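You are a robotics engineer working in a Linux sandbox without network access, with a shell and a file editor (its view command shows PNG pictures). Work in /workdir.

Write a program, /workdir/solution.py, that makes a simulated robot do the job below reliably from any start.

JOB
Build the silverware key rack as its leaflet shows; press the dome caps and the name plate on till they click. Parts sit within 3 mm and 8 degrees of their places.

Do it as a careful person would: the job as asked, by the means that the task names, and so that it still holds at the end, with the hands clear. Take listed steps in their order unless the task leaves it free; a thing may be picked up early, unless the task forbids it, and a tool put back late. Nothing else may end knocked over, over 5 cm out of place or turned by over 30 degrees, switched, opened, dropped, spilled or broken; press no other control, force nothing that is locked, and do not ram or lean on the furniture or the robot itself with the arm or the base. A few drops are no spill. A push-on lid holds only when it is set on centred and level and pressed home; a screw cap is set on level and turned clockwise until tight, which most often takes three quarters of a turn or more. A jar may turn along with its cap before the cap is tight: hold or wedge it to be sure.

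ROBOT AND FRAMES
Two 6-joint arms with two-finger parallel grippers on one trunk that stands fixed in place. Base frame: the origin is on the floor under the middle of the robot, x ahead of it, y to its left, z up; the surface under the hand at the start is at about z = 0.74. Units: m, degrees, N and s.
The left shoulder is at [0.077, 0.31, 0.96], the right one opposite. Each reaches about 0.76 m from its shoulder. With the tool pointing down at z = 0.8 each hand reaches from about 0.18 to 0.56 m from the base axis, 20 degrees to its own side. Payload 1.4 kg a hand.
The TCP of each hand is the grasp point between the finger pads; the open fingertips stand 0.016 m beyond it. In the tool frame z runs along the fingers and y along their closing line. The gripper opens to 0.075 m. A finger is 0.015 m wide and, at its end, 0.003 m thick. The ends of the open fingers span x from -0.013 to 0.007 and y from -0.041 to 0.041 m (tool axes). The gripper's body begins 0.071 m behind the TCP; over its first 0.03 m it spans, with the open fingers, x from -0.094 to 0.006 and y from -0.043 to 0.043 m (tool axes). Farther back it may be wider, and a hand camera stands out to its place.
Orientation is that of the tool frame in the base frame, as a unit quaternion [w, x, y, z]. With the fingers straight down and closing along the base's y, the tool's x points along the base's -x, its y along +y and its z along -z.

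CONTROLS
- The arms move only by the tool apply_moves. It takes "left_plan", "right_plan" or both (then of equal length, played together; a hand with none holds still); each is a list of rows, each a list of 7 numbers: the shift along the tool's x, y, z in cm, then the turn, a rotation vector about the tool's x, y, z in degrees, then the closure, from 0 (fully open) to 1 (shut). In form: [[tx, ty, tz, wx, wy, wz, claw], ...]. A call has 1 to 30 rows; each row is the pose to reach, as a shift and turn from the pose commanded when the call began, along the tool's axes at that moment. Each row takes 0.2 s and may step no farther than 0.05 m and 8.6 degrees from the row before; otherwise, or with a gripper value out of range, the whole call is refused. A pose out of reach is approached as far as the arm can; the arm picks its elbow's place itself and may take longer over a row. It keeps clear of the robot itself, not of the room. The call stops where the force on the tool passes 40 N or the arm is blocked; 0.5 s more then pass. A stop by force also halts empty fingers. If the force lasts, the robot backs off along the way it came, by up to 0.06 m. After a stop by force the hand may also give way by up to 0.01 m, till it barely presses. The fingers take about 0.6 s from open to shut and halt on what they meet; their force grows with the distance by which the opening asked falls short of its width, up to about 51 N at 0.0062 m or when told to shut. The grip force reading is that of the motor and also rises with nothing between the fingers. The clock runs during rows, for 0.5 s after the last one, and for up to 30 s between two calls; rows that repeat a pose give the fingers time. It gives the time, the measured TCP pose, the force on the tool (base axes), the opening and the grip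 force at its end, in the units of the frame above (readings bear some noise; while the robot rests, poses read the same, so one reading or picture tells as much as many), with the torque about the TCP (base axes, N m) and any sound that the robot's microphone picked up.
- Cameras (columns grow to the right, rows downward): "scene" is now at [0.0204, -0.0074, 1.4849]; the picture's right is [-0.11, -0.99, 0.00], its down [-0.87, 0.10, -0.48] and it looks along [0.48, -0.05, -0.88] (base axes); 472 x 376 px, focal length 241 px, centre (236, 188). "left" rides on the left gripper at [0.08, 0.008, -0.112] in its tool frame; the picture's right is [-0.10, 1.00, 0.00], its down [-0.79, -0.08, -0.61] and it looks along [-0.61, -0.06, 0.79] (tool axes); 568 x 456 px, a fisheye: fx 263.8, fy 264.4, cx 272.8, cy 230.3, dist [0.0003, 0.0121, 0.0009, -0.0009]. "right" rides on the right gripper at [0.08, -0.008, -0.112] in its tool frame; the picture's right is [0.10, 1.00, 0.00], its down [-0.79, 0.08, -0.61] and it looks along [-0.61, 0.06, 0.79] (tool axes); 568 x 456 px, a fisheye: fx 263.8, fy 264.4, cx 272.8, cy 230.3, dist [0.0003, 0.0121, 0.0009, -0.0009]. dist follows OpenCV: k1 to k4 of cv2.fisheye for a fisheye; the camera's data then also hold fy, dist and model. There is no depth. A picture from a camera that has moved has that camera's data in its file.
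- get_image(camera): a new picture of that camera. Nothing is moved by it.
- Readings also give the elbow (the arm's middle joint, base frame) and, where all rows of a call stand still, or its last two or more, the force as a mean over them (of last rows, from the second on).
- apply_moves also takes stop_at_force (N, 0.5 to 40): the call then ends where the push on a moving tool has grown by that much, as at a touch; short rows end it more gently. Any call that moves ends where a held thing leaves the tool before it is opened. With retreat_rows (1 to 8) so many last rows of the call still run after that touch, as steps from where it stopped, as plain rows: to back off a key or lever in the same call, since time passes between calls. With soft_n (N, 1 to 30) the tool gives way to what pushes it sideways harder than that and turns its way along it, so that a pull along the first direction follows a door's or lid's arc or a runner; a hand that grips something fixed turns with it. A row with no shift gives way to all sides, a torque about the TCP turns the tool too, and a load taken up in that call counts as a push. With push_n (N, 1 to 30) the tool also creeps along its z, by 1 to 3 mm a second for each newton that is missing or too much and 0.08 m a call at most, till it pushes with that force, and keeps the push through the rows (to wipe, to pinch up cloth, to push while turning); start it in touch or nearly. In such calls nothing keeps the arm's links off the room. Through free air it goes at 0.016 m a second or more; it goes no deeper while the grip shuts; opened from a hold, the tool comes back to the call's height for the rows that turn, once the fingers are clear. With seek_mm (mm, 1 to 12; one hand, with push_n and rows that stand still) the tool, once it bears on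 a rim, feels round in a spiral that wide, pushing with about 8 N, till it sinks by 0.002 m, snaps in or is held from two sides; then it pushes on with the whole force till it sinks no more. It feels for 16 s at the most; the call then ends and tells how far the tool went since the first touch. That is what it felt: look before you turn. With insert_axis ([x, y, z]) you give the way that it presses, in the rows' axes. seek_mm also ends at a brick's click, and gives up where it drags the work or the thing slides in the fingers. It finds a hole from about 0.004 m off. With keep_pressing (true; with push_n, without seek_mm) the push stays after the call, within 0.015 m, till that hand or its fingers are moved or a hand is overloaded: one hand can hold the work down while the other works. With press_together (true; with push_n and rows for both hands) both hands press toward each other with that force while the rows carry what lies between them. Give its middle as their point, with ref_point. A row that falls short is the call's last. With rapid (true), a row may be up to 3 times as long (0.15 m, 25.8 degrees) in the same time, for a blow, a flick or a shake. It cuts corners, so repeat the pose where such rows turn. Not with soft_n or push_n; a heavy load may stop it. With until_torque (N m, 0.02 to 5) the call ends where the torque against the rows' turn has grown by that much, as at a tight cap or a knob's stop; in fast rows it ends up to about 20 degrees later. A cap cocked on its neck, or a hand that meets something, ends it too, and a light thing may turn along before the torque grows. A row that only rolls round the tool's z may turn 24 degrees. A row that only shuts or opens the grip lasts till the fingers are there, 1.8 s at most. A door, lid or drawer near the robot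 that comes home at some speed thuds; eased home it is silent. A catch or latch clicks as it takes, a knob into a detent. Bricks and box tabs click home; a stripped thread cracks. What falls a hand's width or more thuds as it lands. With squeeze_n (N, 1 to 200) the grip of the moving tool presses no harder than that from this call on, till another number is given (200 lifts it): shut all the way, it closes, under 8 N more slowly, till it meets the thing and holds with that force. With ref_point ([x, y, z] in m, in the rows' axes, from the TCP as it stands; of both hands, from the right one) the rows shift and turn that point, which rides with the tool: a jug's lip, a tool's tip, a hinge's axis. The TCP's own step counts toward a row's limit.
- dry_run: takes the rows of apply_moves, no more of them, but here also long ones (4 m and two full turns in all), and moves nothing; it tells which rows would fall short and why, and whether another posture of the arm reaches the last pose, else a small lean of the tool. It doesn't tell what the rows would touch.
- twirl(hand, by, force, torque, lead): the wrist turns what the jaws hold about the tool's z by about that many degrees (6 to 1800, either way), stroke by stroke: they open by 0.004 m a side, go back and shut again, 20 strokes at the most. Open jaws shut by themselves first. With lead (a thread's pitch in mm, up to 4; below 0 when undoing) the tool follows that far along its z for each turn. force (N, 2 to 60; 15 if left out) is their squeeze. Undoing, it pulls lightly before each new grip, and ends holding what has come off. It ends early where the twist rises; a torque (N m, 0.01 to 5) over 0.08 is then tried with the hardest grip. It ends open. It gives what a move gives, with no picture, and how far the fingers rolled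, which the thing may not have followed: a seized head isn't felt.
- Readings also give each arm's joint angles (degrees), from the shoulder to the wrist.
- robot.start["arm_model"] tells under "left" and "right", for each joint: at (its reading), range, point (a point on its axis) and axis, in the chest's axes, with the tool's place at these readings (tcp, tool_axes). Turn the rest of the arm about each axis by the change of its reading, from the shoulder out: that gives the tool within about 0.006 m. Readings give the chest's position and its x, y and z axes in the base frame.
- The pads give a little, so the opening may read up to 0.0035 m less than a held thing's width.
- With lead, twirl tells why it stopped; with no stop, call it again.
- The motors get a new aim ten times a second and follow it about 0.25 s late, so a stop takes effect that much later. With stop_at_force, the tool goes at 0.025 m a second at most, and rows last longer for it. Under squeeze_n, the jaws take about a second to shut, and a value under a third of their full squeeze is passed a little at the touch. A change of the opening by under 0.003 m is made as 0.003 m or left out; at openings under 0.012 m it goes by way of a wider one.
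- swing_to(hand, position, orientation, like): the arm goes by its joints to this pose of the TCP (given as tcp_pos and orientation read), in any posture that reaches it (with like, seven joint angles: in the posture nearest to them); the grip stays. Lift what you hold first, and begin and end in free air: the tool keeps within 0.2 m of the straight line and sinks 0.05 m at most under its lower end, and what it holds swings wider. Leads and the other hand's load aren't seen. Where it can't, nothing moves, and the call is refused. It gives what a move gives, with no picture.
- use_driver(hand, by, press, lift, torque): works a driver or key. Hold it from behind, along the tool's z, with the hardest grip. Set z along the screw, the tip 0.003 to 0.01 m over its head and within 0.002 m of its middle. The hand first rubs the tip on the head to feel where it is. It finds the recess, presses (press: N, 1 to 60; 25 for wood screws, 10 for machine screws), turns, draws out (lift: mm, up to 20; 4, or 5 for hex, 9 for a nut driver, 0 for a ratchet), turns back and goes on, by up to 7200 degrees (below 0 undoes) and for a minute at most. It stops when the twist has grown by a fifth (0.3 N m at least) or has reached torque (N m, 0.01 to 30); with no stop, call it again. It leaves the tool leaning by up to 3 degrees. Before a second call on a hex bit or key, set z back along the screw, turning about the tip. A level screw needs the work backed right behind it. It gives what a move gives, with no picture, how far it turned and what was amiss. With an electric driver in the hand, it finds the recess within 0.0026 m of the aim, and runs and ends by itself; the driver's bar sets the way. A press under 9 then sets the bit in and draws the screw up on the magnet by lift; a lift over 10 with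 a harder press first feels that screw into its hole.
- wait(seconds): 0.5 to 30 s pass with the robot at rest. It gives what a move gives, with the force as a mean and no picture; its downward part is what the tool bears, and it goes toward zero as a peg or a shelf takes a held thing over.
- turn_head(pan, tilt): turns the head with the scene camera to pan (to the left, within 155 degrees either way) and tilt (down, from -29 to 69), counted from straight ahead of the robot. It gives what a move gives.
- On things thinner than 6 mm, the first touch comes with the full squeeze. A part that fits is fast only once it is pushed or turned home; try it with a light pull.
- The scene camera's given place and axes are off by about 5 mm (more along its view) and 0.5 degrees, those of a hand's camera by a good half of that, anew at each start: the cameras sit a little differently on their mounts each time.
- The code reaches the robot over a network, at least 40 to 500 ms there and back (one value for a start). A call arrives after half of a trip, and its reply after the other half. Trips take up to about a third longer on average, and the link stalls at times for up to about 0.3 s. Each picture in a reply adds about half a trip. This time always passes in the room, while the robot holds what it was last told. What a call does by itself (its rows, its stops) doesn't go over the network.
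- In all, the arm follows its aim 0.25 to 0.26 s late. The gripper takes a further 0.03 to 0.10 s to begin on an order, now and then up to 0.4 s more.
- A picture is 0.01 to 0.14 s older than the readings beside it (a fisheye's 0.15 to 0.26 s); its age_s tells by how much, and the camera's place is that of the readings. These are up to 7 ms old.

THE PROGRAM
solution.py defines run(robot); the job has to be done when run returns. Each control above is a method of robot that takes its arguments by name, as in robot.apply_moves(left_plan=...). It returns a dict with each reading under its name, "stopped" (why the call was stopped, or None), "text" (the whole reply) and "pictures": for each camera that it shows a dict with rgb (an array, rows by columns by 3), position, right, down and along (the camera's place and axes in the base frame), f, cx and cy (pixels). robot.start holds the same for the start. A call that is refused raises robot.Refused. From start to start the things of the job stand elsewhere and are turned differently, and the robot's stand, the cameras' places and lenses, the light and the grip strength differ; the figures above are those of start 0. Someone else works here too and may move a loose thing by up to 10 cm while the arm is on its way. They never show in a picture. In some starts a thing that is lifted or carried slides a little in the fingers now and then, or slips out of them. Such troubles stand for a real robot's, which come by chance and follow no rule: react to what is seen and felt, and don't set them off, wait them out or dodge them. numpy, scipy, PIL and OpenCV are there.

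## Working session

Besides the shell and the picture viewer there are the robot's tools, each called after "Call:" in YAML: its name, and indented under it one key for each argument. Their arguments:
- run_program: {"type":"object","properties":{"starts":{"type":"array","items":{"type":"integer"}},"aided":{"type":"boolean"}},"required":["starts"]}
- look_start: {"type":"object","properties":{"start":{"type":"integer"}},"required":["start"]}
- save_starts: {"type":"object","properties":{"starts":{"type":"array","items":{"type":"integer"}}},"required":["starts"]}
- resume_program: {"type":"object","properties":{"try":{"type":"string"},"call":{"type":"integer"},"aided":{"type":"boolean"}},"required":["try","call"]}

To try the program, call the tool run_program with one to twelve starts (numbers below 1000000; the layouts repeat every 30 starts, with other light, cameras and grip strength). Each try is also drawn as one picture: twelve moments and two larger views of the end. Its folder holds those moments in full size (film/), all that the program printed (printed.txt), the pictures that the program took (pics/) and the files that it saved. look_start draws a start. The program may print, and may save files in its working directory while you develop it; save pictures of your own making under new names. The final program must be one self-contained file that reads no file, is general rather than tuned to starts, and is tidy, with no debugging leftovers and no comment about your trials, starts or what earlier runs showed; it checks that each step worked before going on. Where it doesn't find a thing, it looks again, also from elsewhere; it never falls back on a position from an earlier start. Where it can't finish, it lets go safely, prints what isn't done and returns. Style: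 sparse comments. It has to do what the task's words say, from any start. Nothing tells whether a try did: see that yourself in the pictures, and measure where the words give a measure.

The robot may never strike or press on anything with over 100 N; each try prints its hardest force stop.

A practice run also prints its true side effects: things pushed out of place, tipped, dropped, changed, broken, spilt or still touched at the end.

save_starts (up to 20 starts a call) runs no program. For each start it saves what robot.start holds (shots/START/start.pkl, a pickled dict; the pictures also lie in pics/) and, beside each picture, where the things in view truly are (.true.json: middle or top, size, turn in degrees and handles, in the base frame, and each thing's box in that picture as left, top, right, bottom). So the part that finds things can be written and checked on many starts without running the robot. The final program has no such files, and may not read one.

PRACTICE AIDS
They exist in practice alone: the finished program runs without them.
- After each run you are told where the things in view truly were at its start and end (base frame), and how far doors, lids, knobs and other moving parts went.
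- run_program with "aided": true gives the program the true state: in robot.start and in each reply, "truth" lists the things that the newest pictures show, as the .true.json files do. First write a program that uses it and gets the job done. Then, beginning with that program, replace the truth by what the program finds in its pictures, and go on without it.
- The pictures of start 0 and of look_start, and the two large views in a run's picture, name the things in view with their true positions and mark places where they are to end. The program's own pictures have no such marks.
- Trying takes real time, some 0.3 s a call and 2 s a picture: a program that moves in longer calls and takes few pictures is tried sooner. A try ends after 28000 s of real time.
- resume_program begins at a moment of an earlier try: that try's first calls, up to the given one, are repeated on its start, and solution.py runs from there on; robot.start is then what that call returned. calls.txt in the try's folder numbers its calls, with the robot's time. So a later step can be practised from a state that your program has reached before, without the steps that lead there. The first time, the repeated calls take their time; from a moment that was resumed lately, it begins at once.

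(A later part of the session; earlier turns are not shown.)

```bash
cd /workdir; cat src/d_world.py src/e_see.py
```

```text
# ---------------------------------------------------------------- where the plank, boards and hands are

def find_slabs(view):
    """Finds the plank and the two boards in a picture from the head: (x, y, yaw) by name."""
    cell = 2.5 * MM
    spots = grid(np.arange(0.12, 0.82, cell), np.arange(-0.66, 0.72, cell), [TABLE + 0.01])[:, :, 0]
    uv = view.project(spots)
    free = view.sample(view.free, uv) > 0.9
    red = view.sample(view.red, uv)
    light = np.log(view.sample(view.rgb, uv).mean(-1) + 4)
    middle = free & (np.abs(spots[..., 0] - 0.45) < 0.2) & (np.abs(spots[..., 1]) < 0.4)
    green = middle & (red < np.percentile(red[middle], 50))
    red -= np.median(red[green])
    light -= np.median(light[green])
    wood = np.clip((red - 0.2) / 0.12, -1, 1) * free
    dark = np.clip((0.12 - light) / 0.15, -1, 1)
    found = {}
    for name in SLABS:
        half = np.array(SLABS[name][:2])
        shade = dark if name == 'plank' else -dark
        inner = np.where(free, np.minimum(wood, shade), 0).astype(np.float32)
        outer = np.where(free, np.maximum(wood, -0.5), 0.5).astype(np.float32)
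        aside = np.maximum(np.abs(spots[..., 1]) - (0.25 if name == 'plank' else 0.5), 0)
        offsets = grid(*[np.arange(-70, 71) * cell] * 2)
        best = (-np.inf,)
        for yaw in np.arange(0, np.pi, 3 * DEG):
            out = (np.abs(offsets @ turn(Z, yaw)[:2, :2]) - half).max(-1)
            body = np.where(out < -0.015, 0.25, out < 0).astype(np.float32)
            rim = ((out > 2 * MM) & (out < 12 * MM)).astype(np.float32)
            score = cv2.filter2D(inner, -1, body / body.sum()) - cv2.filter2D(outer, -1, rim / rim.sum()) - 3 * aside
            at = np.unravel_index(score.argmax(), score.shape)
            best = max(best, (score[at], *spots[at][:2], yaw))
        if best[0] > 0.55:
            found[name] = np.array(best[1:])
            taken = (np.abs((spots[..., :2] - best[1:3]) @ turn(Z, best[3])[:2, :2]) - half).max(-1) < 3 * MM
            wood[taken] = -1
    return found


class World:
    """Kalman filter over the errors of both arms and the places of the three slabs."""
    SLOT = {'left': slice(0, 12), 'right': slice(12, 24),
            'plank': slice(24, 27), 'hook board': slice(27, 30), 'trim board': slice(30, 33)}
    BIAS = np.array([0.8, 0.8, 1.2, 2.5, 2.5, 3.5]) * DEG
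    SLACK = np.array([2.5 * MM] * 3 + [0.6 * DEG] * 3)

    def __init__(self, robot):
        self.x = np.zeros(33)
        self.P = np.diag(np.r_[self.BIAS, self.SLACK, self.BIAS, self.SLACK, np.ones(9)] ** 2)
        self.known = set()
        self.pins = np.zeros(len(PINS), bool)
        self.plate_on = False
        self.arms = [Arm(robot, side, self.x[self.SLOT[side]]) for side in ('left', 'right')]

    def slab(self, name):
        """Pose of the middle of a slab's top."""
        x, y, yaw = self.x[self.SLOT[name]]
        return pose((x, y, TABLE + SLABS[name][2]), Z * yaw)

    def put(self, name, place, shift, angle):
        slot = self.SLOT[name]
        self.x[slot] = place
        self.P[slot] = self.P[:, slot] = 0
        self.loosen(name, shift, angle)
        self.known.add(name)

    def loosen(self, name, shift, angle):
        slot = self.SLOT[name]
        self.P[slot, slot] += np.diag([shift, shift, angle]) ** 2

    def support(self, points, margin=-2 * MM):
        """Height of the table or slab under these points."""
        height = np.full(points.shape[:-1], TABLE)
        for name in self.known:
            on = (np.abs(apply(inv(self.slab(name)), points)[..., :2]) - margin < SLABS[name][:2]).all(-1)
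            height[on] = TABLE + SLABS[name][2]
        return height

    def age(self, arm):
        """An arm's slack is forgotten as it moves."""
        slack = slice(self.SLOT[arm.side].start + 6, self.SLOT[arm.side].stop)
        keep = 0.96 * np.exp(-norm(arm.q - arm.seen_at) / (25 * DEG))
        arm.seen_at = arm.q.copy()
        self.x[slack] *= keep
        self.P[slack] *= keep
        self.P[:, slack] *= keep
        self.P[slack, slack] += np.diag(self.SLACK ** 2) * (1 - keep ** 2)
        for name in self.known:
            self.loosen(name, 0.2 * MM, 0.1 * DEG)

    def sight(self, arm, view, name, points, tangents):
        """Pixels and normals of those edge points of a slab that show, and how the state moves them."""
        T = self.slab(name)
        points, tangents = apply(T, points), tangents @ T[:3, :3].T
        distance = norm(points - view.eye, axis=1)
        shown = view.sees(points) & (distance < 0.4) & (view.eye[2] - points[:, 2] > 0.4 * distance)
        if shown.sum() < 5:
            return None
        points = points[shown]
        uv, normal, slope = view.lines(points, tangents[shown])
        tool, jacobian = arm.chain.forward(arm.q + arm.bias)
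        H = np.zeros((len(points), len(self.x)))
        hand = -np.c_[slope, np.cross(points - tool[:3, 3], slope)]
        H[:, self.SLOT[arm.side]] = np.c_[hand @ jacobian, hand]
        H[:, self.SLOT[name]] = np.c_[slope[:, :2], np.cross(points - T[:3, 3], slope)[:, 2]]
        return uv, normal, H

    def match(self, arm, view):
        """Registers a hand picture. A slab that isn't where it was is sought nearby, else forgotten."""
        self.age(arm)
        x, P, doubted = self.x.copy(), self.P, set()
        while True:
            found = self.register(arm, view)
            poor = [name for name, (hit, sought) in found.items() if hit < 0.55 * sought - 6]
            if not poor:
                return found
            self.x[:], self.P = x, P
            for name in poor:
                self.loosen(name, 10 * MM, 4 * DEG)
                if name in doubted:
                    self.known.discard(name)
                doubted.add(name)

    def slide(self, arm, view):
        """Shifts the state along the plank till its pins line up: the long edges don't tell that."""
        plank, pins = self.slab('plank'), PINS[self.pins][:, [0, 1, 3]] * [1, 1, 0.6]
        shifts = np.arange(-16, 16.1, 0.5) * MM
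        uv = view.project(apply(plank, pins + shifts[:, None, None] * X))
        score = (view.sample(view.spots, uv) * view.sample(view.free, uv)).sum(1)
        best = (score * np.exp(-(shifts / 0.03) ** 2)).argmax()
        if score[best] > 0.5 and abs(shifts[best]) > 0.6 * MM:
            tool, jacobian = arm.chain.forward(arm.q + arm.bias)
            hand = -np.r_[plank[:3, 0], np.cross(apply(plank, pins.mean(0)) - tool[:3, 3], plank[:3, 0])]
            row = np.zeros(len(self.x))
            row[self.SLOT[arm.side]], row[self.SLOT['plank']] = np.r_[hand @ jacobian, hand], plank[:3, 0]
            self.x += self.P @ row * shifts[best] / (row @ self.P @ row + (0.3 * MM) ** 2)

    def register(self, arm, view):
        """Fits the state to the slabs' edges in a picture. Returns the points found and sought on each."""
        prior, P, information = self.x.copy(), self.P, inv(self.P)
        wood = np.clip(view.red - np.percentile(view.red[view.free > 0], 15), 0.08, 0.36)
        light = 0.3 * np.log(np.maximum(view.rgb @ np.float32([1, -0.25, -0.25]), 0) + 20) + 0.3 * wood
        found, spread = {}, 40
        for level in (40, 30, 20, 12, 8, 5, 4, 3, 3, 3):
            if level > 1.5 * spread + 5:
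                continue
            view.T = arm.tool @ arm.mount
            if level == 4 and 'plank' in found and self.pins.any():
                self.slide(arm, view)
                view.T = arm.tool @ arm.mount
            rows, spread = [], 0
            for name in self.known:
                eye = apply(inv(self.slab(name)), view.eye)
                points, tangents = slab_edges(name, eye)
                if seen := self.sight(arm, view, name, points, tangents):
                    uv, normal, H = seen
                    doubt = 3 * np.sqrt(((H @ P) * H).sum(1).max())
                    spread = max(spread, doubt)
                    image = wood if name == 'plank' else light
                    offset, ok = view.step_edges(image, uv, normal, min(level, int(doubt) + 4), 0.09)
                    rows.append((H, offset, ok))
                    found[name] = (ok & (np.abs(offset) < 1.5)).sum(), len(ok)
                if name == 'plank' and level <= 4 and self.pins.any():
                    if seen := self.sight(arm, view, name, *pin_edges(PINS[self.pins], eye)):
                        offset, ok = view.step_edges(view.yellow, *seen[:2], 2, 0.12, 1.75)
                        rows.append((seen[2], offset, 2 * ok))
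                if name == 'plank' and level <= 4 and self.plate_on:
                    points, tangents = PLATE.edges(eye - PLATE_SEAT)
                    if seen := self.sight(arm, view, name, points + PLATE_SEAT, tangents):
                        rows.append((seen[2], *view.any_edges(*seen[:2], 2)))
            if not rows:
                break
            H, offset, ok = [np.concatenate(part) for part in zip(*rows)]
            scale, step = max(level / 3, 1), np.zeros(len(self.x))
            for _ in range(4):
                weight = ok / (1 + ((offset - H @ step) / scale) ** 2) ** 2 / (2 * scale) ** 2
                total = information + H.T @ (H * weight[:, None])
                step = np.linalg.solve(total, H.T @ (weight * offset) + information @ (prior - self.x))
            self.x += step
            self.P = inv(total)
        view.T = arm.tool @ arm.mount
        return found


# ---------------------------------------------------------------- finding parts

LEVEL = [5 * MM] * 3 + [1e-3, 1e-3, 0.1]


class Part:
    def __init__(self, shape, T, match=0, weakest=0):
        self.shape, self.T, self.match = shape, T, match
        self.score = match + (weakest - match) * (0.3 if shape is CAP or tilt(T) < 45 * DEG else 0.7)

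    @property
    def body(self):
        return apply(self.T, self.shape.body)

    @property
    def middle(self):
        return apply(self.T, self.shape.body.mean(0))


def measure(shape, T, view, reach):
    """Looks for a part's outline: edge points, pixels per metre, offsets and clarity."""
    points, tangents = shape.edges(apply(inv(T), view.eye))
    points = apply(T, points)
    shown = view.sees(points)
    if shown.sum() < 6:
        return points[:0], points[:0], np.zeros(0), np.zeros(0)
    uv, normal, slope = view.lines(points[shown], tangents[shown] @ T[:3, :3].T)
    if shape is CAP:
        offset, clear = view.step_edges(view.metal, uv, normal, reach, 0.2, 2)
        bore = shape.sections(apply(inv(T), points[shown])) == 3
        if bore.any():
            offset[bore], clear[bore] = view.step_edges(-view.light, uv[bore], normal[bore], reach, 0.15, 2)
    else:
        offset, clear = view.any_edges(uv, normal, reach)
        rim = shape.sections(apply(inv(T), points[shown])) == 0
        if shape is PLATE and rim.any():
            offset[rim], clear[rim] = view.step_edges(view.brass, uv[rim], normal[rim], reach, 0.12, 2)
    return points[shown], slope, offset, clear


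def fit(shape, T, views, doubt, reaches=(5, 4, 3, 2, 2), floor=None, about=None):
    """Fits a part's outline to pictures, starting from pose T.

    `doubt` is how far it may be from there, in shift and in turn about its middle or a given point of it.
    With `floor`, its lowest point rests on the heights that this function gives.
    Glare widens an outline, so that is fitted along with the pose.
    """
    pivot = pose(shape.body.mean(0) if about is None else about)
    start = now = T @ pivot
    information = np.diag(np.r_[np.repeat(doubt, 6 // len(doubt)), 0.02 if shape is CAP else 0.5] ** -2.0)
    for reach in reaches:
        T = now @ inv(pivot)
        points, slope, offset, clear = [np.concatenate(part) for part in
                                        zip(*[measure(shape, T, view, reach) for view in views])]
        glare = shape.sections(apply(inv(T), points)) == 0
        H = np.c_[slope, np.cross(points - now[:3, 3], slope), glare]
        fixed, pull = information.copy(), information @ np.r_[gap(start, now), 0]
        if floor:
            body = apply(T, shape.body)
            height = body[:, 2] - floor(body)
            row = np.r_[Z, np.cross(body[height.argmin()] - now[:3, 3], Z), 0]
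            fixed += np.outer(row, row) / (0.7 * MM) ** 2
            pull -= row * height.min() / (0.7 * MM) ** 2
        step, scale = np.zeros(7), reach / 3
        for _ in range(3):
            weighted = H.T * clear / (1 + ((offset - H @ step) / scale) ** 2) / (1.5 * scale) ** 2
            step = np.linalg.solve(fixed + weighted @ H, pull + weighted @ offset)
        now = nudge(now, step[:6])
    T = now @ inv(pivot)
    return Part(shape, T, *rate(shape, T, views))


def agreement(shape, T, view, field, poses):
    """How well each outline point of a part near T lies on an edge, for several poses; also its weight."""
    points, tangents = shape.edges(apply(inv(T), view.eye))
    uv, ahead = [view.project(p @ poses[:, :3, :3].transpose(0, 2, 1) + poses[:, None, :3, 3])
                 for p in (points, points + 1e-4 * tangents)]
    angle = 2 * np.arctan2(*(ahead - uv).transpose(2, 0, 1)[::-1])
    on_edge = -(view.sample(field, uv) * np.dstack([np.cos(angle), np.sin(angle)])).sum(-1)
    uv0 = view.project(apply(T, points))
    crowd = np.exp(-((uv0[:, None] - uv0) ** 2).sum(-1) / 2.5 ** 2).sum(1)
    return on_edge, (view.sample(view.free, uv) > 0.9) / crowd, shape.sections(points)


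def rate(shape, T, views):
    """How well the pictures bear out a part's outline, from 0 to 1: in all, and where they do so least."""
    hits, total = np.zeros(3), np.zeros(3)
    for view in views:
        on_edge, weight, section = agreement(shape, T, view, view.grain, T[None])
        hits += np.bincount(section % 3, (on_edge * weight)[0], 3)
        total += np.bincount(section % 3, weight[0], 3)
    return hits.sum() / (total.sum() + 5), (hits / (total + 3)).min()


def track(part, view):
    """Fits a part that was measured before to a new picture, also from the shift that suits it best."""
    shape = part.shape
    poses = np.array([nudge(part.T, d) for d in grid(*[np.arange(-7, 8) * MM] * 2, [0]).reshape(-1, 3)])
    on_edge, weight, _ = agreement(shape, part.T, view, blur(view.grain, 1), poses)
    doubt = [3 * MM, 3 * MM, 1.5 * MM, 0.005, 0.005, 0.001 if shape is CAP else 0.03]
    near, far = [fit(shape, T, [view], doubt) for T in (part.T, poses[(on_edge * weight).sum(1).argmax()])]
    return far if far.match > near.match + 0.08 else near


def refine(part, views, floor):
    """Fits a flat part again from the tilts that suit the pictures best, and from lying level."""
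    shape, pivot = part.shape, pose(part.shape.PIVOT)
    at = part.T @ pivot
    angles = np.arange(-27, 28, 3) * DEG
    poses = np.array([at @ pose(w=w) @ inv(pivot) for w in grid(angles, angles, [0]).reshape(-1, 3)])
    score = 0
    for view in views:
        on_edge, weight, _ = agreement(shape, part.T, view, blur(view.grain, 1.5), poses)
        score += (on_edge * weight).sum(1).reshape(len(angles), -1)
    starts = [poses[i * len(angles) + j] for i, j in peaks(score, 3, 2)]
    found = [part] + [fit(shape, T, views, (5 * MM, 0.08), floor=floor) for T in starts]
    best = max(found, key=lambda part: part.score)
    if tilt(best.T) < 30 * DEG:
        T = pose(apply(best.T, shape.PIVOT), Z * heading(best.T[:3, 0])) @ inv(pivot)
        level = fit(shape, T, views, LEVEL, floor=floor)
        if level.score > best.score - 0.04:
            return level
    return best


def peaks(score, count, apart):
    """Indices of the highest separate values of a map."""
    score, out = score.copy(), []
    for _ in range(count):
        at = np.unravel_index(score.argmax(), score.shape)
        out.append(at)
        cv2.circle(score, (int(at[1]), int(at[0])), apart, -9, -1)
    return out


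def outline_guesses(shape, rests, view, clean, centre, radius, floor, cache, count=4):
    """Slides the level edges of a part, lying each way, over the picture laid out on level planes."""
    cell, rise, margin = 2 * MM, 4 * MM, 36
    half = int(radius / cell)
    size = 2 * half + 1

    def response(level, direction):
        if level not in cache:
            span = np.arange(-2 * (half + margin), 2 * (half + margin) + 1) * cell / 2
            uv = view.project(grid(centre[0] + span, centre[1] + span, [TABLE + level * rise])[:, :, 0])
            field = edge_field(blur(view.sample(view.rgb, uv), 0.6), 0.03) * view.sample(clean, uv)[..., None]
            cache[level] = blur(field, 1.2)[::2, ::2]
        if (level, direction) not in cache:
            angle = direction * np.pi / 6
            cache[level, direction] = cache[level] @ np.float32([np.cos(angle), -np.sin(angle)])
        return cache[level, direction]

    best, which, poses = np.full((size, size), -9, np.float32), np.zeros((size, size), int), []
    for rest in rests:
        rest = rest @ pose(-shape.body.mean(0))
        rest[2, 3] += floor - apply(rest, shape.body)[:, 2].min()
        points, tangents = shape.edges(apply(inv(rest), Z * 2))
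        points, tangents = apply(rest, points), tangents @ rest[:3, :3].T
        level = np.abs(tangents[:, 2]) < 0.55
        level &= ~np.triu(norm(points[:, None, :2] - points[:, :2], axis=-1) < 1.5 * MM, 1).any(1)
        for yaw in np.arange(0, 360, 5) * DEG:
            spin = turn(Z, yaw)
            cells = np.round((apply(spin, points[level]) - TABLE * Z) / [cell, cell, rise]).astype(int)
            directions = np.round((heading(tangents[level].T) + yaw) / np.pi * 12).astype(int) % 12
            score = np.zeros_like(best)
            for (i, j, k), direction in zip((cells + [margin, margin, 0]).tolist(), directions.tolist()):
                score += response(k, direction)[i:i + size, j:j + size]
            score /= level.sum() + 10
            which[score > best] = len(poses)
            best = np.maximum(best, score)
            poses.append(spin @ rest)
    return [pose((*(centre[:2] + (np.array(at) - half) * cell), 0)) @ poses[which[at]]
            for at in peaks(best, count, 10) if best[at] > 0.08]


def cap_guesses(view, centre, radius, floor, count=8):
    """Round spots of a cap's size that are yellower than what lies around them."""
    span = np.arange(-radius - 0.02, radius + 0.02, MM)
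    spots = grid(centre[0] + span, centre[1] + span, [floor + 7 * MM])[:, :, 0]
    uv = view.project(spots)
    reach = norm(grid(*[np.arange(-16, 17)] * 2), axis=-1)
    brass = cv2.morphologyEx(view.sample(view.metal, uv), cv2.MORPH_TOPHAT, np.uint8(reach < 16))
    inside, around = (reach > 3) & (reach < 8.5), (reach > 12.5) & (reach < 16)
    score = cv2.filter2D(np.minimum(brass, 0.5) * view.sample(view.free, uv), -1,
                         np.float32(inside / inside.sum() - around / around.sum()))
    return [spots[at] for at in peaks(score, count, 12) if score[at] > 0.17]


def plate_guesses(view, centre, radius):
    """Strips of brass of the plate's size, at the heights at which it may lie."""
    cell = 2 * MM
    span = np.arange(-radius - 0.06, radius + 0.06, cell)
    spots = grid(centre[0] + span, centre[1] + span, [TABLE + 0.014])[:, :, 0]
    uv = view.project(spots)
    brass = view.sample(view.brass, uv) * view.sample(view.free, uv)
    offsets = grid(*[np.arange(-36, 37) * cell] * 2)
    yaws, scores = np.arange(0, 180, 3) * DEG, []
    for yaw in yaws:
        out = (np.abs(offsets @ turn(Z, yaw)[:2, :2]) - [56 * MM, 11 * MM]).max(-1)
        body, rim = out < 0, (out > 2 * MM) & (out < 10 * MM)
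        scores.append(cv2.filter2D(brass, -1, np.float32(body / body.sum() - rim / rim.sum())))
    best = np.max(scores, axis=0)
    return [pose(spots[at] + (view.eye - spots[at]) * lift / (view.eye[2] - spots[at][2]),
                 Z * (yaws[np.argmax([score[at] for score in scores])] + spin)) @ pose(-PLATE.PIVOT)
            for at in peaks(best, 2, 30) if best[at] > 0.1 for lift in (-8 * MM, 2 * MM, 12 * MM) for spin in (0, np.pi)]


def bore_contrast(poses, view):
    """How much darker a cap's bore is than the even face around it, for several poses."""
    rings = np.vstack([arc(r * MM, r * MM, 0, 360, 12)[0] for r in (2.2, 5.5, 7)])
    uv = view.project(rings @ poses[:, :3, :3].transpose(0, 2, 1) + poses[:, None, :3, 3])
    light = view.sample(view.light, uv)
    low, high = np.percentile(light[:, 12:], [15, 85], axis=1)
    shows = (unit(poses[:, :3, 3] - view.eye) * poses[:, :3, 2]).sum(1) > 0.25
    shows &= view.sample(view.free, uv).min(1) > 0.5
    return shows * (low - np.percentile(light[:, :12], 35, axis=1) - 0.5 * (high - low) - 0.05)


def fit_cap(middle, views, floor):
    """Fits a cap near a point: upright, tipped, or turned so that its bore shows."""
    def lying(yaw, angle):
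        return pose(middle, Z * yaw * DEG) @ turn(X, angle * DEG) @ pose(-CAP.PIVOT)

    found = [fit(CAP, lying(0, 0), views, (8 * MM, 0.01), (6, 4, 3, 2), floor)]
    middle = apply(found[0].T, CAP.PIVOT)
    starts = [lying(yaw, angle) for angle in (30, 90) for yaw in range(0, 360, 45)]
    turned = [lying(yaw, angle) for angle in (90, 150) for yaw in range(0, 360, 30)] + [lying(0, 180)]
    for view in views:
        facing = [T for T in turned if unit(middle - view.eye) @ T[:3, 2] > 0.3]
        poses = np.array([nudge(T, d) for T in facing for d in grid(*[np.arange(-4, 5) * MM] * 2, [0]).reshape(-1, 3)])
        contrast = bore_contrast(poses, view).reshape(len(facing), -1)
        starts += [poses[i * 81 + row.argmax()] for i, row in enumerate(contrast) if row.max() > 0.1]
    found += [fit(CAP, T, views, (3 * MM, 0.12), (3, 3, 2), floor) for T in starts]
    bores = np.array([bore_contrast(np.array([part.T for part in found]), view) for view in views])
    bores = np.clip(bores, -0.2, 0.2).sum(0) / np.maximum((bores != 0).sum(0), 1)
    return found[np.argmax([part.match - 0.05 * (part is not found[0]) for part in found] + bores)]


def distinct(parts, least):
    """The best of each group of overlapping finds."""
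    out = []
    for part in sorted(parts, key=lambda part: -part.score):
        if part.score > least and not any(same(part, other) for other in out):
            out.append(part)
    return out


def same(part, other):
    """Whether a find is just another part that is already known, or a piece of the plate."""
    if other.shape is PLATE and part.shape is CAP:
        return bool(np.all(np.abs(apply(inv(other.T), part.middle)[:2]) < [58 * MM, 13 * MM]))
    apart = (12 if part.shape is CAP else 20) * MM
    return type(part.shape) is type(other.shape) and norm(part.middle - other.middle) < apart


def detect_caps(world, views, centre, radius):
    spots = [Part(CAP, pose(p - CAP.PIVOT), 1, 1)
             for view in views for p in cap_guesses(view, centre, radius, TABLE + 4 * MM)]
    return distinct([fit_cap(spot.middle, views, world.support) for spot in distinct(spots, 0)], 0.42)


def detect_plate(world, views, centre, radius):
    found = []
    for view in views:
        for T in plate_guesses(view, centre, radius):
            found.append(fit(PLATE, fit(PLATE, T, [view], LEVEL).T, views, LEVEL))
    found = [refine(part, views, None) for part in distinct(found, 0.3)[:1]]
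    return [refine(part, views, world.support) if min(part.body[:, 2] - world.support(part.body)) < 4 * MM else part
            for part in found]


def detect_hooks(world, views, centre, radius):
    rough, floor = [], world.support
    for view in views:
        cache, clean = {}, view.free.copy()
        for name in world.known:
            T = world.slab(name)
            outline = view.project(apply(T, slab_edges(name, apply(inv(T), view.eye))[0]))
            cv2.polylines(clean, [np.int32(outline.round())], True, 0, 5)
        for shape in (FORK, SPOON):
            for rests in shape.rests():
                for T in outline_guesses(shape, rests, view, clean, centre, radius, TABLE + 4 * MM, cache):
                    ray = view.eye - apply(T, shape.PIVOT)
                    rough += [fit(shape, nudge(T, ray * lift / ray[2]), [view], (6 * MM, 0.12), floor=floor)
                              for lift in (4 * MM, -4 * MM)]
    found = []
    for shape in (FORK, SPOON):
        for part in distinct([part for part in rough if part.shape is shape], 0.2)[:8]:
            found.append(refine(fit(shape, part.T, views, (5 * MM, 0.1), floor=floor), views, floor))
    return distinct(found, 0.4)


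def detect(world, views, shape, centre, radius):
    """The parts that the pictures show around a point: caps, the plate, or hooks of both kinds."""
    finder = detect_caps if shape is CAP else detect_plate if shape is PLATE else detect_hooks
    return finder(world, views, centre, radius)
```

```bash
cd /workdir; cat src/f_plan.py
```

```text
# ---------------------------------------------------------------- planning

class Planner:
    """Chooses grasps and places that the arm reaches without touching anything else."""
    BACKWARD, FORWARD = -35 * DEG, 45 * DEG

    def __init__(self, world, arm, obstacles, misses):
        self.world, self.arm, self.obstacles, self.misses = world, arm, obstacles, misses
        self.grips = None

    def bend(self, T, rise=25 * MM):
        """How far the elbow stays bent at a pose and above it, 0 out of reach. A straight arm is unsteady."""
        if apply(T, WRIST)[1] < min(T[1, 3], -0.33) - 0.09:  # a wall stands at the table's right end
            return 0
        raised = self.arm.solve(nudge(T, Z * rise), 3 * DEG)
        q = None if raised is None else self.arm.solve(T, 3 * DEG)
        return 0 if q is None else min(q[2], raised[2])

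    def missed(self, T):
        return any(norm(gap(T, miss) * [1, 1, 1, 0.07, 0.07, 0.07]) < 15 * MM for miss in self.misses)

    def headroom(self, T, opening):
        points = apply(T, hand_points(opening))
        return (points[:, 2] - self.world.support(points, 2 * MM)).min()

    def room(self, T, opening, width):
        if self.headroom(T, opening) < -0.5 * MM:
            return -1
        return hand_clearance(T, self.obstacles, opening, width)

    def in_sight(self, T):
        """How far the obstacles stay from the line between camera and fingertips."""
        line = apply(T, PAD + np.linspace(0.15, 0.6, 10)[:, None] * (EYE - PAD))
        return norm(self.obstacles[:, None] - line, axis=-1).min()

    def over(self, shape, seat, held, bend=38 * DEG):
        """The best tool pose that has a part, held so, on its seat; None if there is none."""
        options = []
        for spin in np.arange(0, 360, 15) * DEG if shape is CAP else [0]:
            T = seat @ turn(Z, spin) @ inv(held)
            room = 6 * MM
            if shape is CAP:
                room = min(room, self.room(T, 26 * MM, 18 * MM), self.in_sight(T) - 5 * MM)
            if room > MM and (bent := self.bend(T)) > bend:
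                options.append((room / MM + 8 * min(bent, 80 * DEG) - abs(self.arm.solve(T)[5]), T))
        return max(options, key=lambda option: option[0])[1] if options else None

    def fitting_grips(self, shape, seat):
        """For each pitch of the hand, the grips in which this arm can bring a part to its seat."""
        if self.grips is None:
            self.grips = []
            for pitch in shape.PITCHES * DEG:
                grips = [tool_pose(point + shape.LIFT * Z, heading(side * line) + np.pi / 2)
                         @ turn(Y, -pitch) @ pose(-PAD)
                         for point, line, _, _ in shape.holds()[:None if shape is CAP else 1]
                         for side in ((1,) if isinstance(shape, Hook) else (1, -1))]
                fits = [self.over(shape, seat, inv(grip), 52 * DEG) is not None
                        for grip in grips[:1 if shape is CAP else None]]
                self.grips.append([grip for grip, fit in zip(grips, itertools.cycle(fits)) if fit])
        return self.grips

    def exact_grasp(self, part, seat):
        """A grasp of a level part with which it can go straight to its seat."""
        shape = part.shape
        width, opening = shape.holds()[0][2:]
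        ring = part.middle + arc(12 * MM, 12 * MM, 0, 360, 8)[0]
        if tilt(part.T) > 4 * DEG or shape is CAP and np.ptp(self.world.support(ring, 0)) > 0:
            return None
        for grips in self.fitting_grips(shape, seat):
            options = []
            for grip in grips:
                T = part.T @ grip
                room = 0 if self.missed(T) else self.room(T, opening, width)
                if room > 2 * MM and (bent := self.bend(T)) > 40 * DEG:
                    options.append((min(room / MM, 6) + 3 * min(bent, 70 * DEG) - abs(self.arm.solve(T)[5]), grip))
            if options:
                return max(options, key=lambda option: option[0])[1], opening
        return None

    def fingertips(self, point):
        """A pose with the shut fingertips on a point."""
        out = heading(point - self.arm.chain.points[0])
        for lean in np.arange(0, 25, 4) * DEG:
            poses = [tool_pose(point + TIP * Z, out + np.pi + swing, lean * np.array([np.sin(out), -np.cos(out), 0]))
                     @ pose(-PAD) for swing in np.array([0, 30, -30, 60, -60, 90, -90]) * DEG]
            for T in poses:
                if self.room(T, 0, 0) > 3 * MM and self.bend(T) > 55 * DEG and self.bend(nudge(T, -0.07 * Z)):
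                    return T
        raise Trouble('a part cannot be pressed')

    def righting(self, up):
        """The pitch that brings a held part most upright, given its top in tool axes, and the tilt left."""
        wanted = np.arctan2(-up[0], -up[2])
        pitch = np.clip(wanted, self.BACKWARD, self.FORWARD)
        return wanted - pitch, max(abs(wanted - pitch), abs(np.arcsin(up[1])) - 20 * DEG)

    def any_grasp(self, part):
        """The grasp from which a part can be set down most upright."""
        options = []
        pitches, rolls = np.arange(-35, 46, 5) * DEG, np.array([0, 8, -8, 15, -15, 22, -22]) * DEG
        for rank, (point, line, width, opening) in enumerate(part.shape.holds()):
            for y in np.outer([1, -1], part.T[:3, :3] @ line):
                base = pose(apply(part.T, point))
                z = unit(y * y[2] - Z)
                base[:3, :3] = np.array([np.cross(y, z), y, z]).T
                for roll, pitch in itertools.product(rolls, pitches):
                    T = base @ turn(Y, -pitch) @ turn(X, roll) @ pose(-PAD)
                    if abs(T[2, 1]) < 0.42:
                        left = self.righting(T[:3, :3].T @ part.T[:3, 2])[1]
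                        cost = (2 * max(left - 8 * DEG, 0) + abs(roll) + abs(T[2, 1]) + 0.4 * abs(pitch)
                                + (part.shape is not CAP) * rank)
                        options += [(cost + 40 * lift, nudge(T, Z * lift), width, opening)
                                    for lift in np.array([2, 4, 6]) * MM]
        options.sort(key=lambda option: option[0])
        for least in (4 * MM, 1.5 * MM):
            for cost, T, width, opening in options:
                if least > 2 * MM and cost > options[0][0] + 0.8:
                    break
                if (self.room(T, opening, width) > least and self.bend(T, 15 * MM) and not self.missed(T)
                        and hand_clearance(T, part.body, opening, opening) > 2 * MM):
                    return inv(part.T) @ T, opening
        return None

    def places(self, held):
        """Tool poses that set a held part on free table as upright as can be, the likeliest first."""
        shape, up, sign = held.shape, held.T[:3, 2], self.arm.sign
        lacking = self.righting(up)[0]
        upright = pose(w=Rotation.align_vectors([Z], [up])[0].as_rotvec())
        spots = [(x, sign * y) for x in (0.33, 0.29, 0.37, 0.25) for y in (0.3, 0.26, 0.34, 0.22)]
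        spots += [(x, 0.02 + sign * y) for x in (0.42, 0.46) for y in (0.2, 0.1, 0)]
        for ease, spot in itertools.product(np.array([0, 5, 12]) * DEG, spots):
            options = []
            for yaw in np.arange(0, 360, 15) * DEG:
                T = turn(Z, yaw) @ upright @ turn(Y, lacking + ease * np.sign(lacking))
                body = apply(T @ held.T, shape.body)
                T = nudge(T, np.r_[spot - body[:, :2].mean(0), TABLE + 1.5 * MM - body[:, 2].min()])
                T = nudge(T, Z * max(0, 0.5 * MM - self.headroom(T, self.arm.opening + 12 * MM)))
                body = apply(T @ held.T, shape.body)
                if (norm(body[::4, None, :2] - self.obstacles[::3, :2], axis=-1).min() > 25 * MM
                        and self.world.support(body, 25 * MM).max() == TABLE
                        and self.room(T, 45 * MM, 0) > 8 * MM and self.bend(T) > 35 * DEG):
                    across = abs(T[:2, 0] @ unit(self.arm.chain.points[0][:2] - spot))
                    options.append((across if abs(lacking) > 30 * DEG else abs(self.arm.solve(T)[5]), T))
            yield from [T for _, T in sorted(options, key=lambda option: option[0])][:2 if shape is CAP else None]

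    def put_down(self, held, seat, takers):
        """Where to set a held part down, if possible so that one of these planners can take it to its seat."""
        places = self.places(held)
        first = next(places, None)
        if first is None:
            raise Trouble('no free place on the table')
        if abs(self.righting(held.T[:3, 2])[0]) < 30 * DEG:
            for T in itertools.chain([first], places) if takers else ():
                if any(taker.exact_grasp(Part(held.shape, level(T @ held.T, held.shape)), seat) for taker in takers):
                    return T
        return first


def level(T, shape):
    """How a part that is let go nearly upright comes to lie on the table."""
    T = pose(apply(T, shape.PIVOT), Z * heading(T[:3, 0])) @ pose(-shape.PIVOT)
    T[2, 3] = TABLE
    return T


def flat(place):
    return pose((place[0], place[1], TABLE + SLABS['plank'][2]), Z * place[2])


def plank_route(start, goal, obstacles):
    """Places (x, y, yaw) through which the plank can slide to the goal, turning where there is room."""
    routes = []
    twist = wrap(goal[2] - start[2])
    for x, y, share, angle in itertools.product((0.32, 0.335), np.arange(-0.14, 0.2, 0.03), (0, 1),
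                                                (twist, twist - 2 * np.pi * np.sign(twist))):
        stops = np.array([start, [x, y, start[2]], [x, y, start[2] + angle], [*goal[:2], start[2] + angle]])
        if share:
            stops = stops[[0, 3]]
        lengths = norm(np.diff(stops, axis=0) * [1, 1, 0.15], axis=1)
        route = np.vstack([np.linspace(a, b, int(d / 0.02) + 2)[1:] for a, b, d in zip(stops, stops[1:], lengths)])
        cost = lengths.sum()
        for place in route:
            T = flat(place)
            inside = (SLABS['plank'][:2] - np.abs(apply(inv(T), obstacles)[:, :2])).min(1).max()
            nearest = apply(T, np.c_[CORNERS * SLABS['plank'][:2], np.zeros(4)])[:, 0].min()
            cost += 3 * max(inside + 0.012, 0) + 10 * max(inside, 0) + 20 * max(0.16 - nearest, 0)
        routes.append((cost, route))
    return min(routes, key=lambda route: route[0])[1]


def plank_grasp(arms, start, route, plate_on):
    """The pinch across two pins, or the plate, that takes the plank farthest along a route: arm, grip, opening, places."""
    pinches = [(stud - 18.4 * MM * Y, camera, 56 * MM, 3) for stud in STUDS for camera in (0, np.pi)]
    pinches += [(stud - 38 * MM * Y, camera, 30 * MM, 0) for stud in STUDS for camera in (np.pi / 2, -np.pi / 2)]
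    if plate_on:
        pinches = [(PLATE_SEAT, camera, 32 * MM, 0) for camera in (0, np.pi)]
    options = []
    for arm, (point, camera, opening, firmness), pitch in itertools.product(arms, pinches, (0, 12, 24, 36, -12, -24)):
        grip = tool_pose(point + TIP * Z, camera) @ turn(Y, -pitch * DEG) @ pose(-PAD)
        last, count = arm.solve(nudge(flat(start) @ grip, 0.02 * Z), 4 * DEG), 0
        for place in route if last is not None else ():
            q = arm.solve(nudge(flat(place) @ grip, 0.01 * Z), 4 * DEG)
            if q is None or np.abs(q - last).max() > 1:
                break
            last, count = q, count + 1
        if count:
            options.append((count + firmness - 20 * abs(point[0]) - abs(pitch) / 12, arm, grip, opening, route[:count]))
    if not options:
        raise Trouble('the plank is out of reach')
    return max(options, key=lambda option: option[0])[1:]
```

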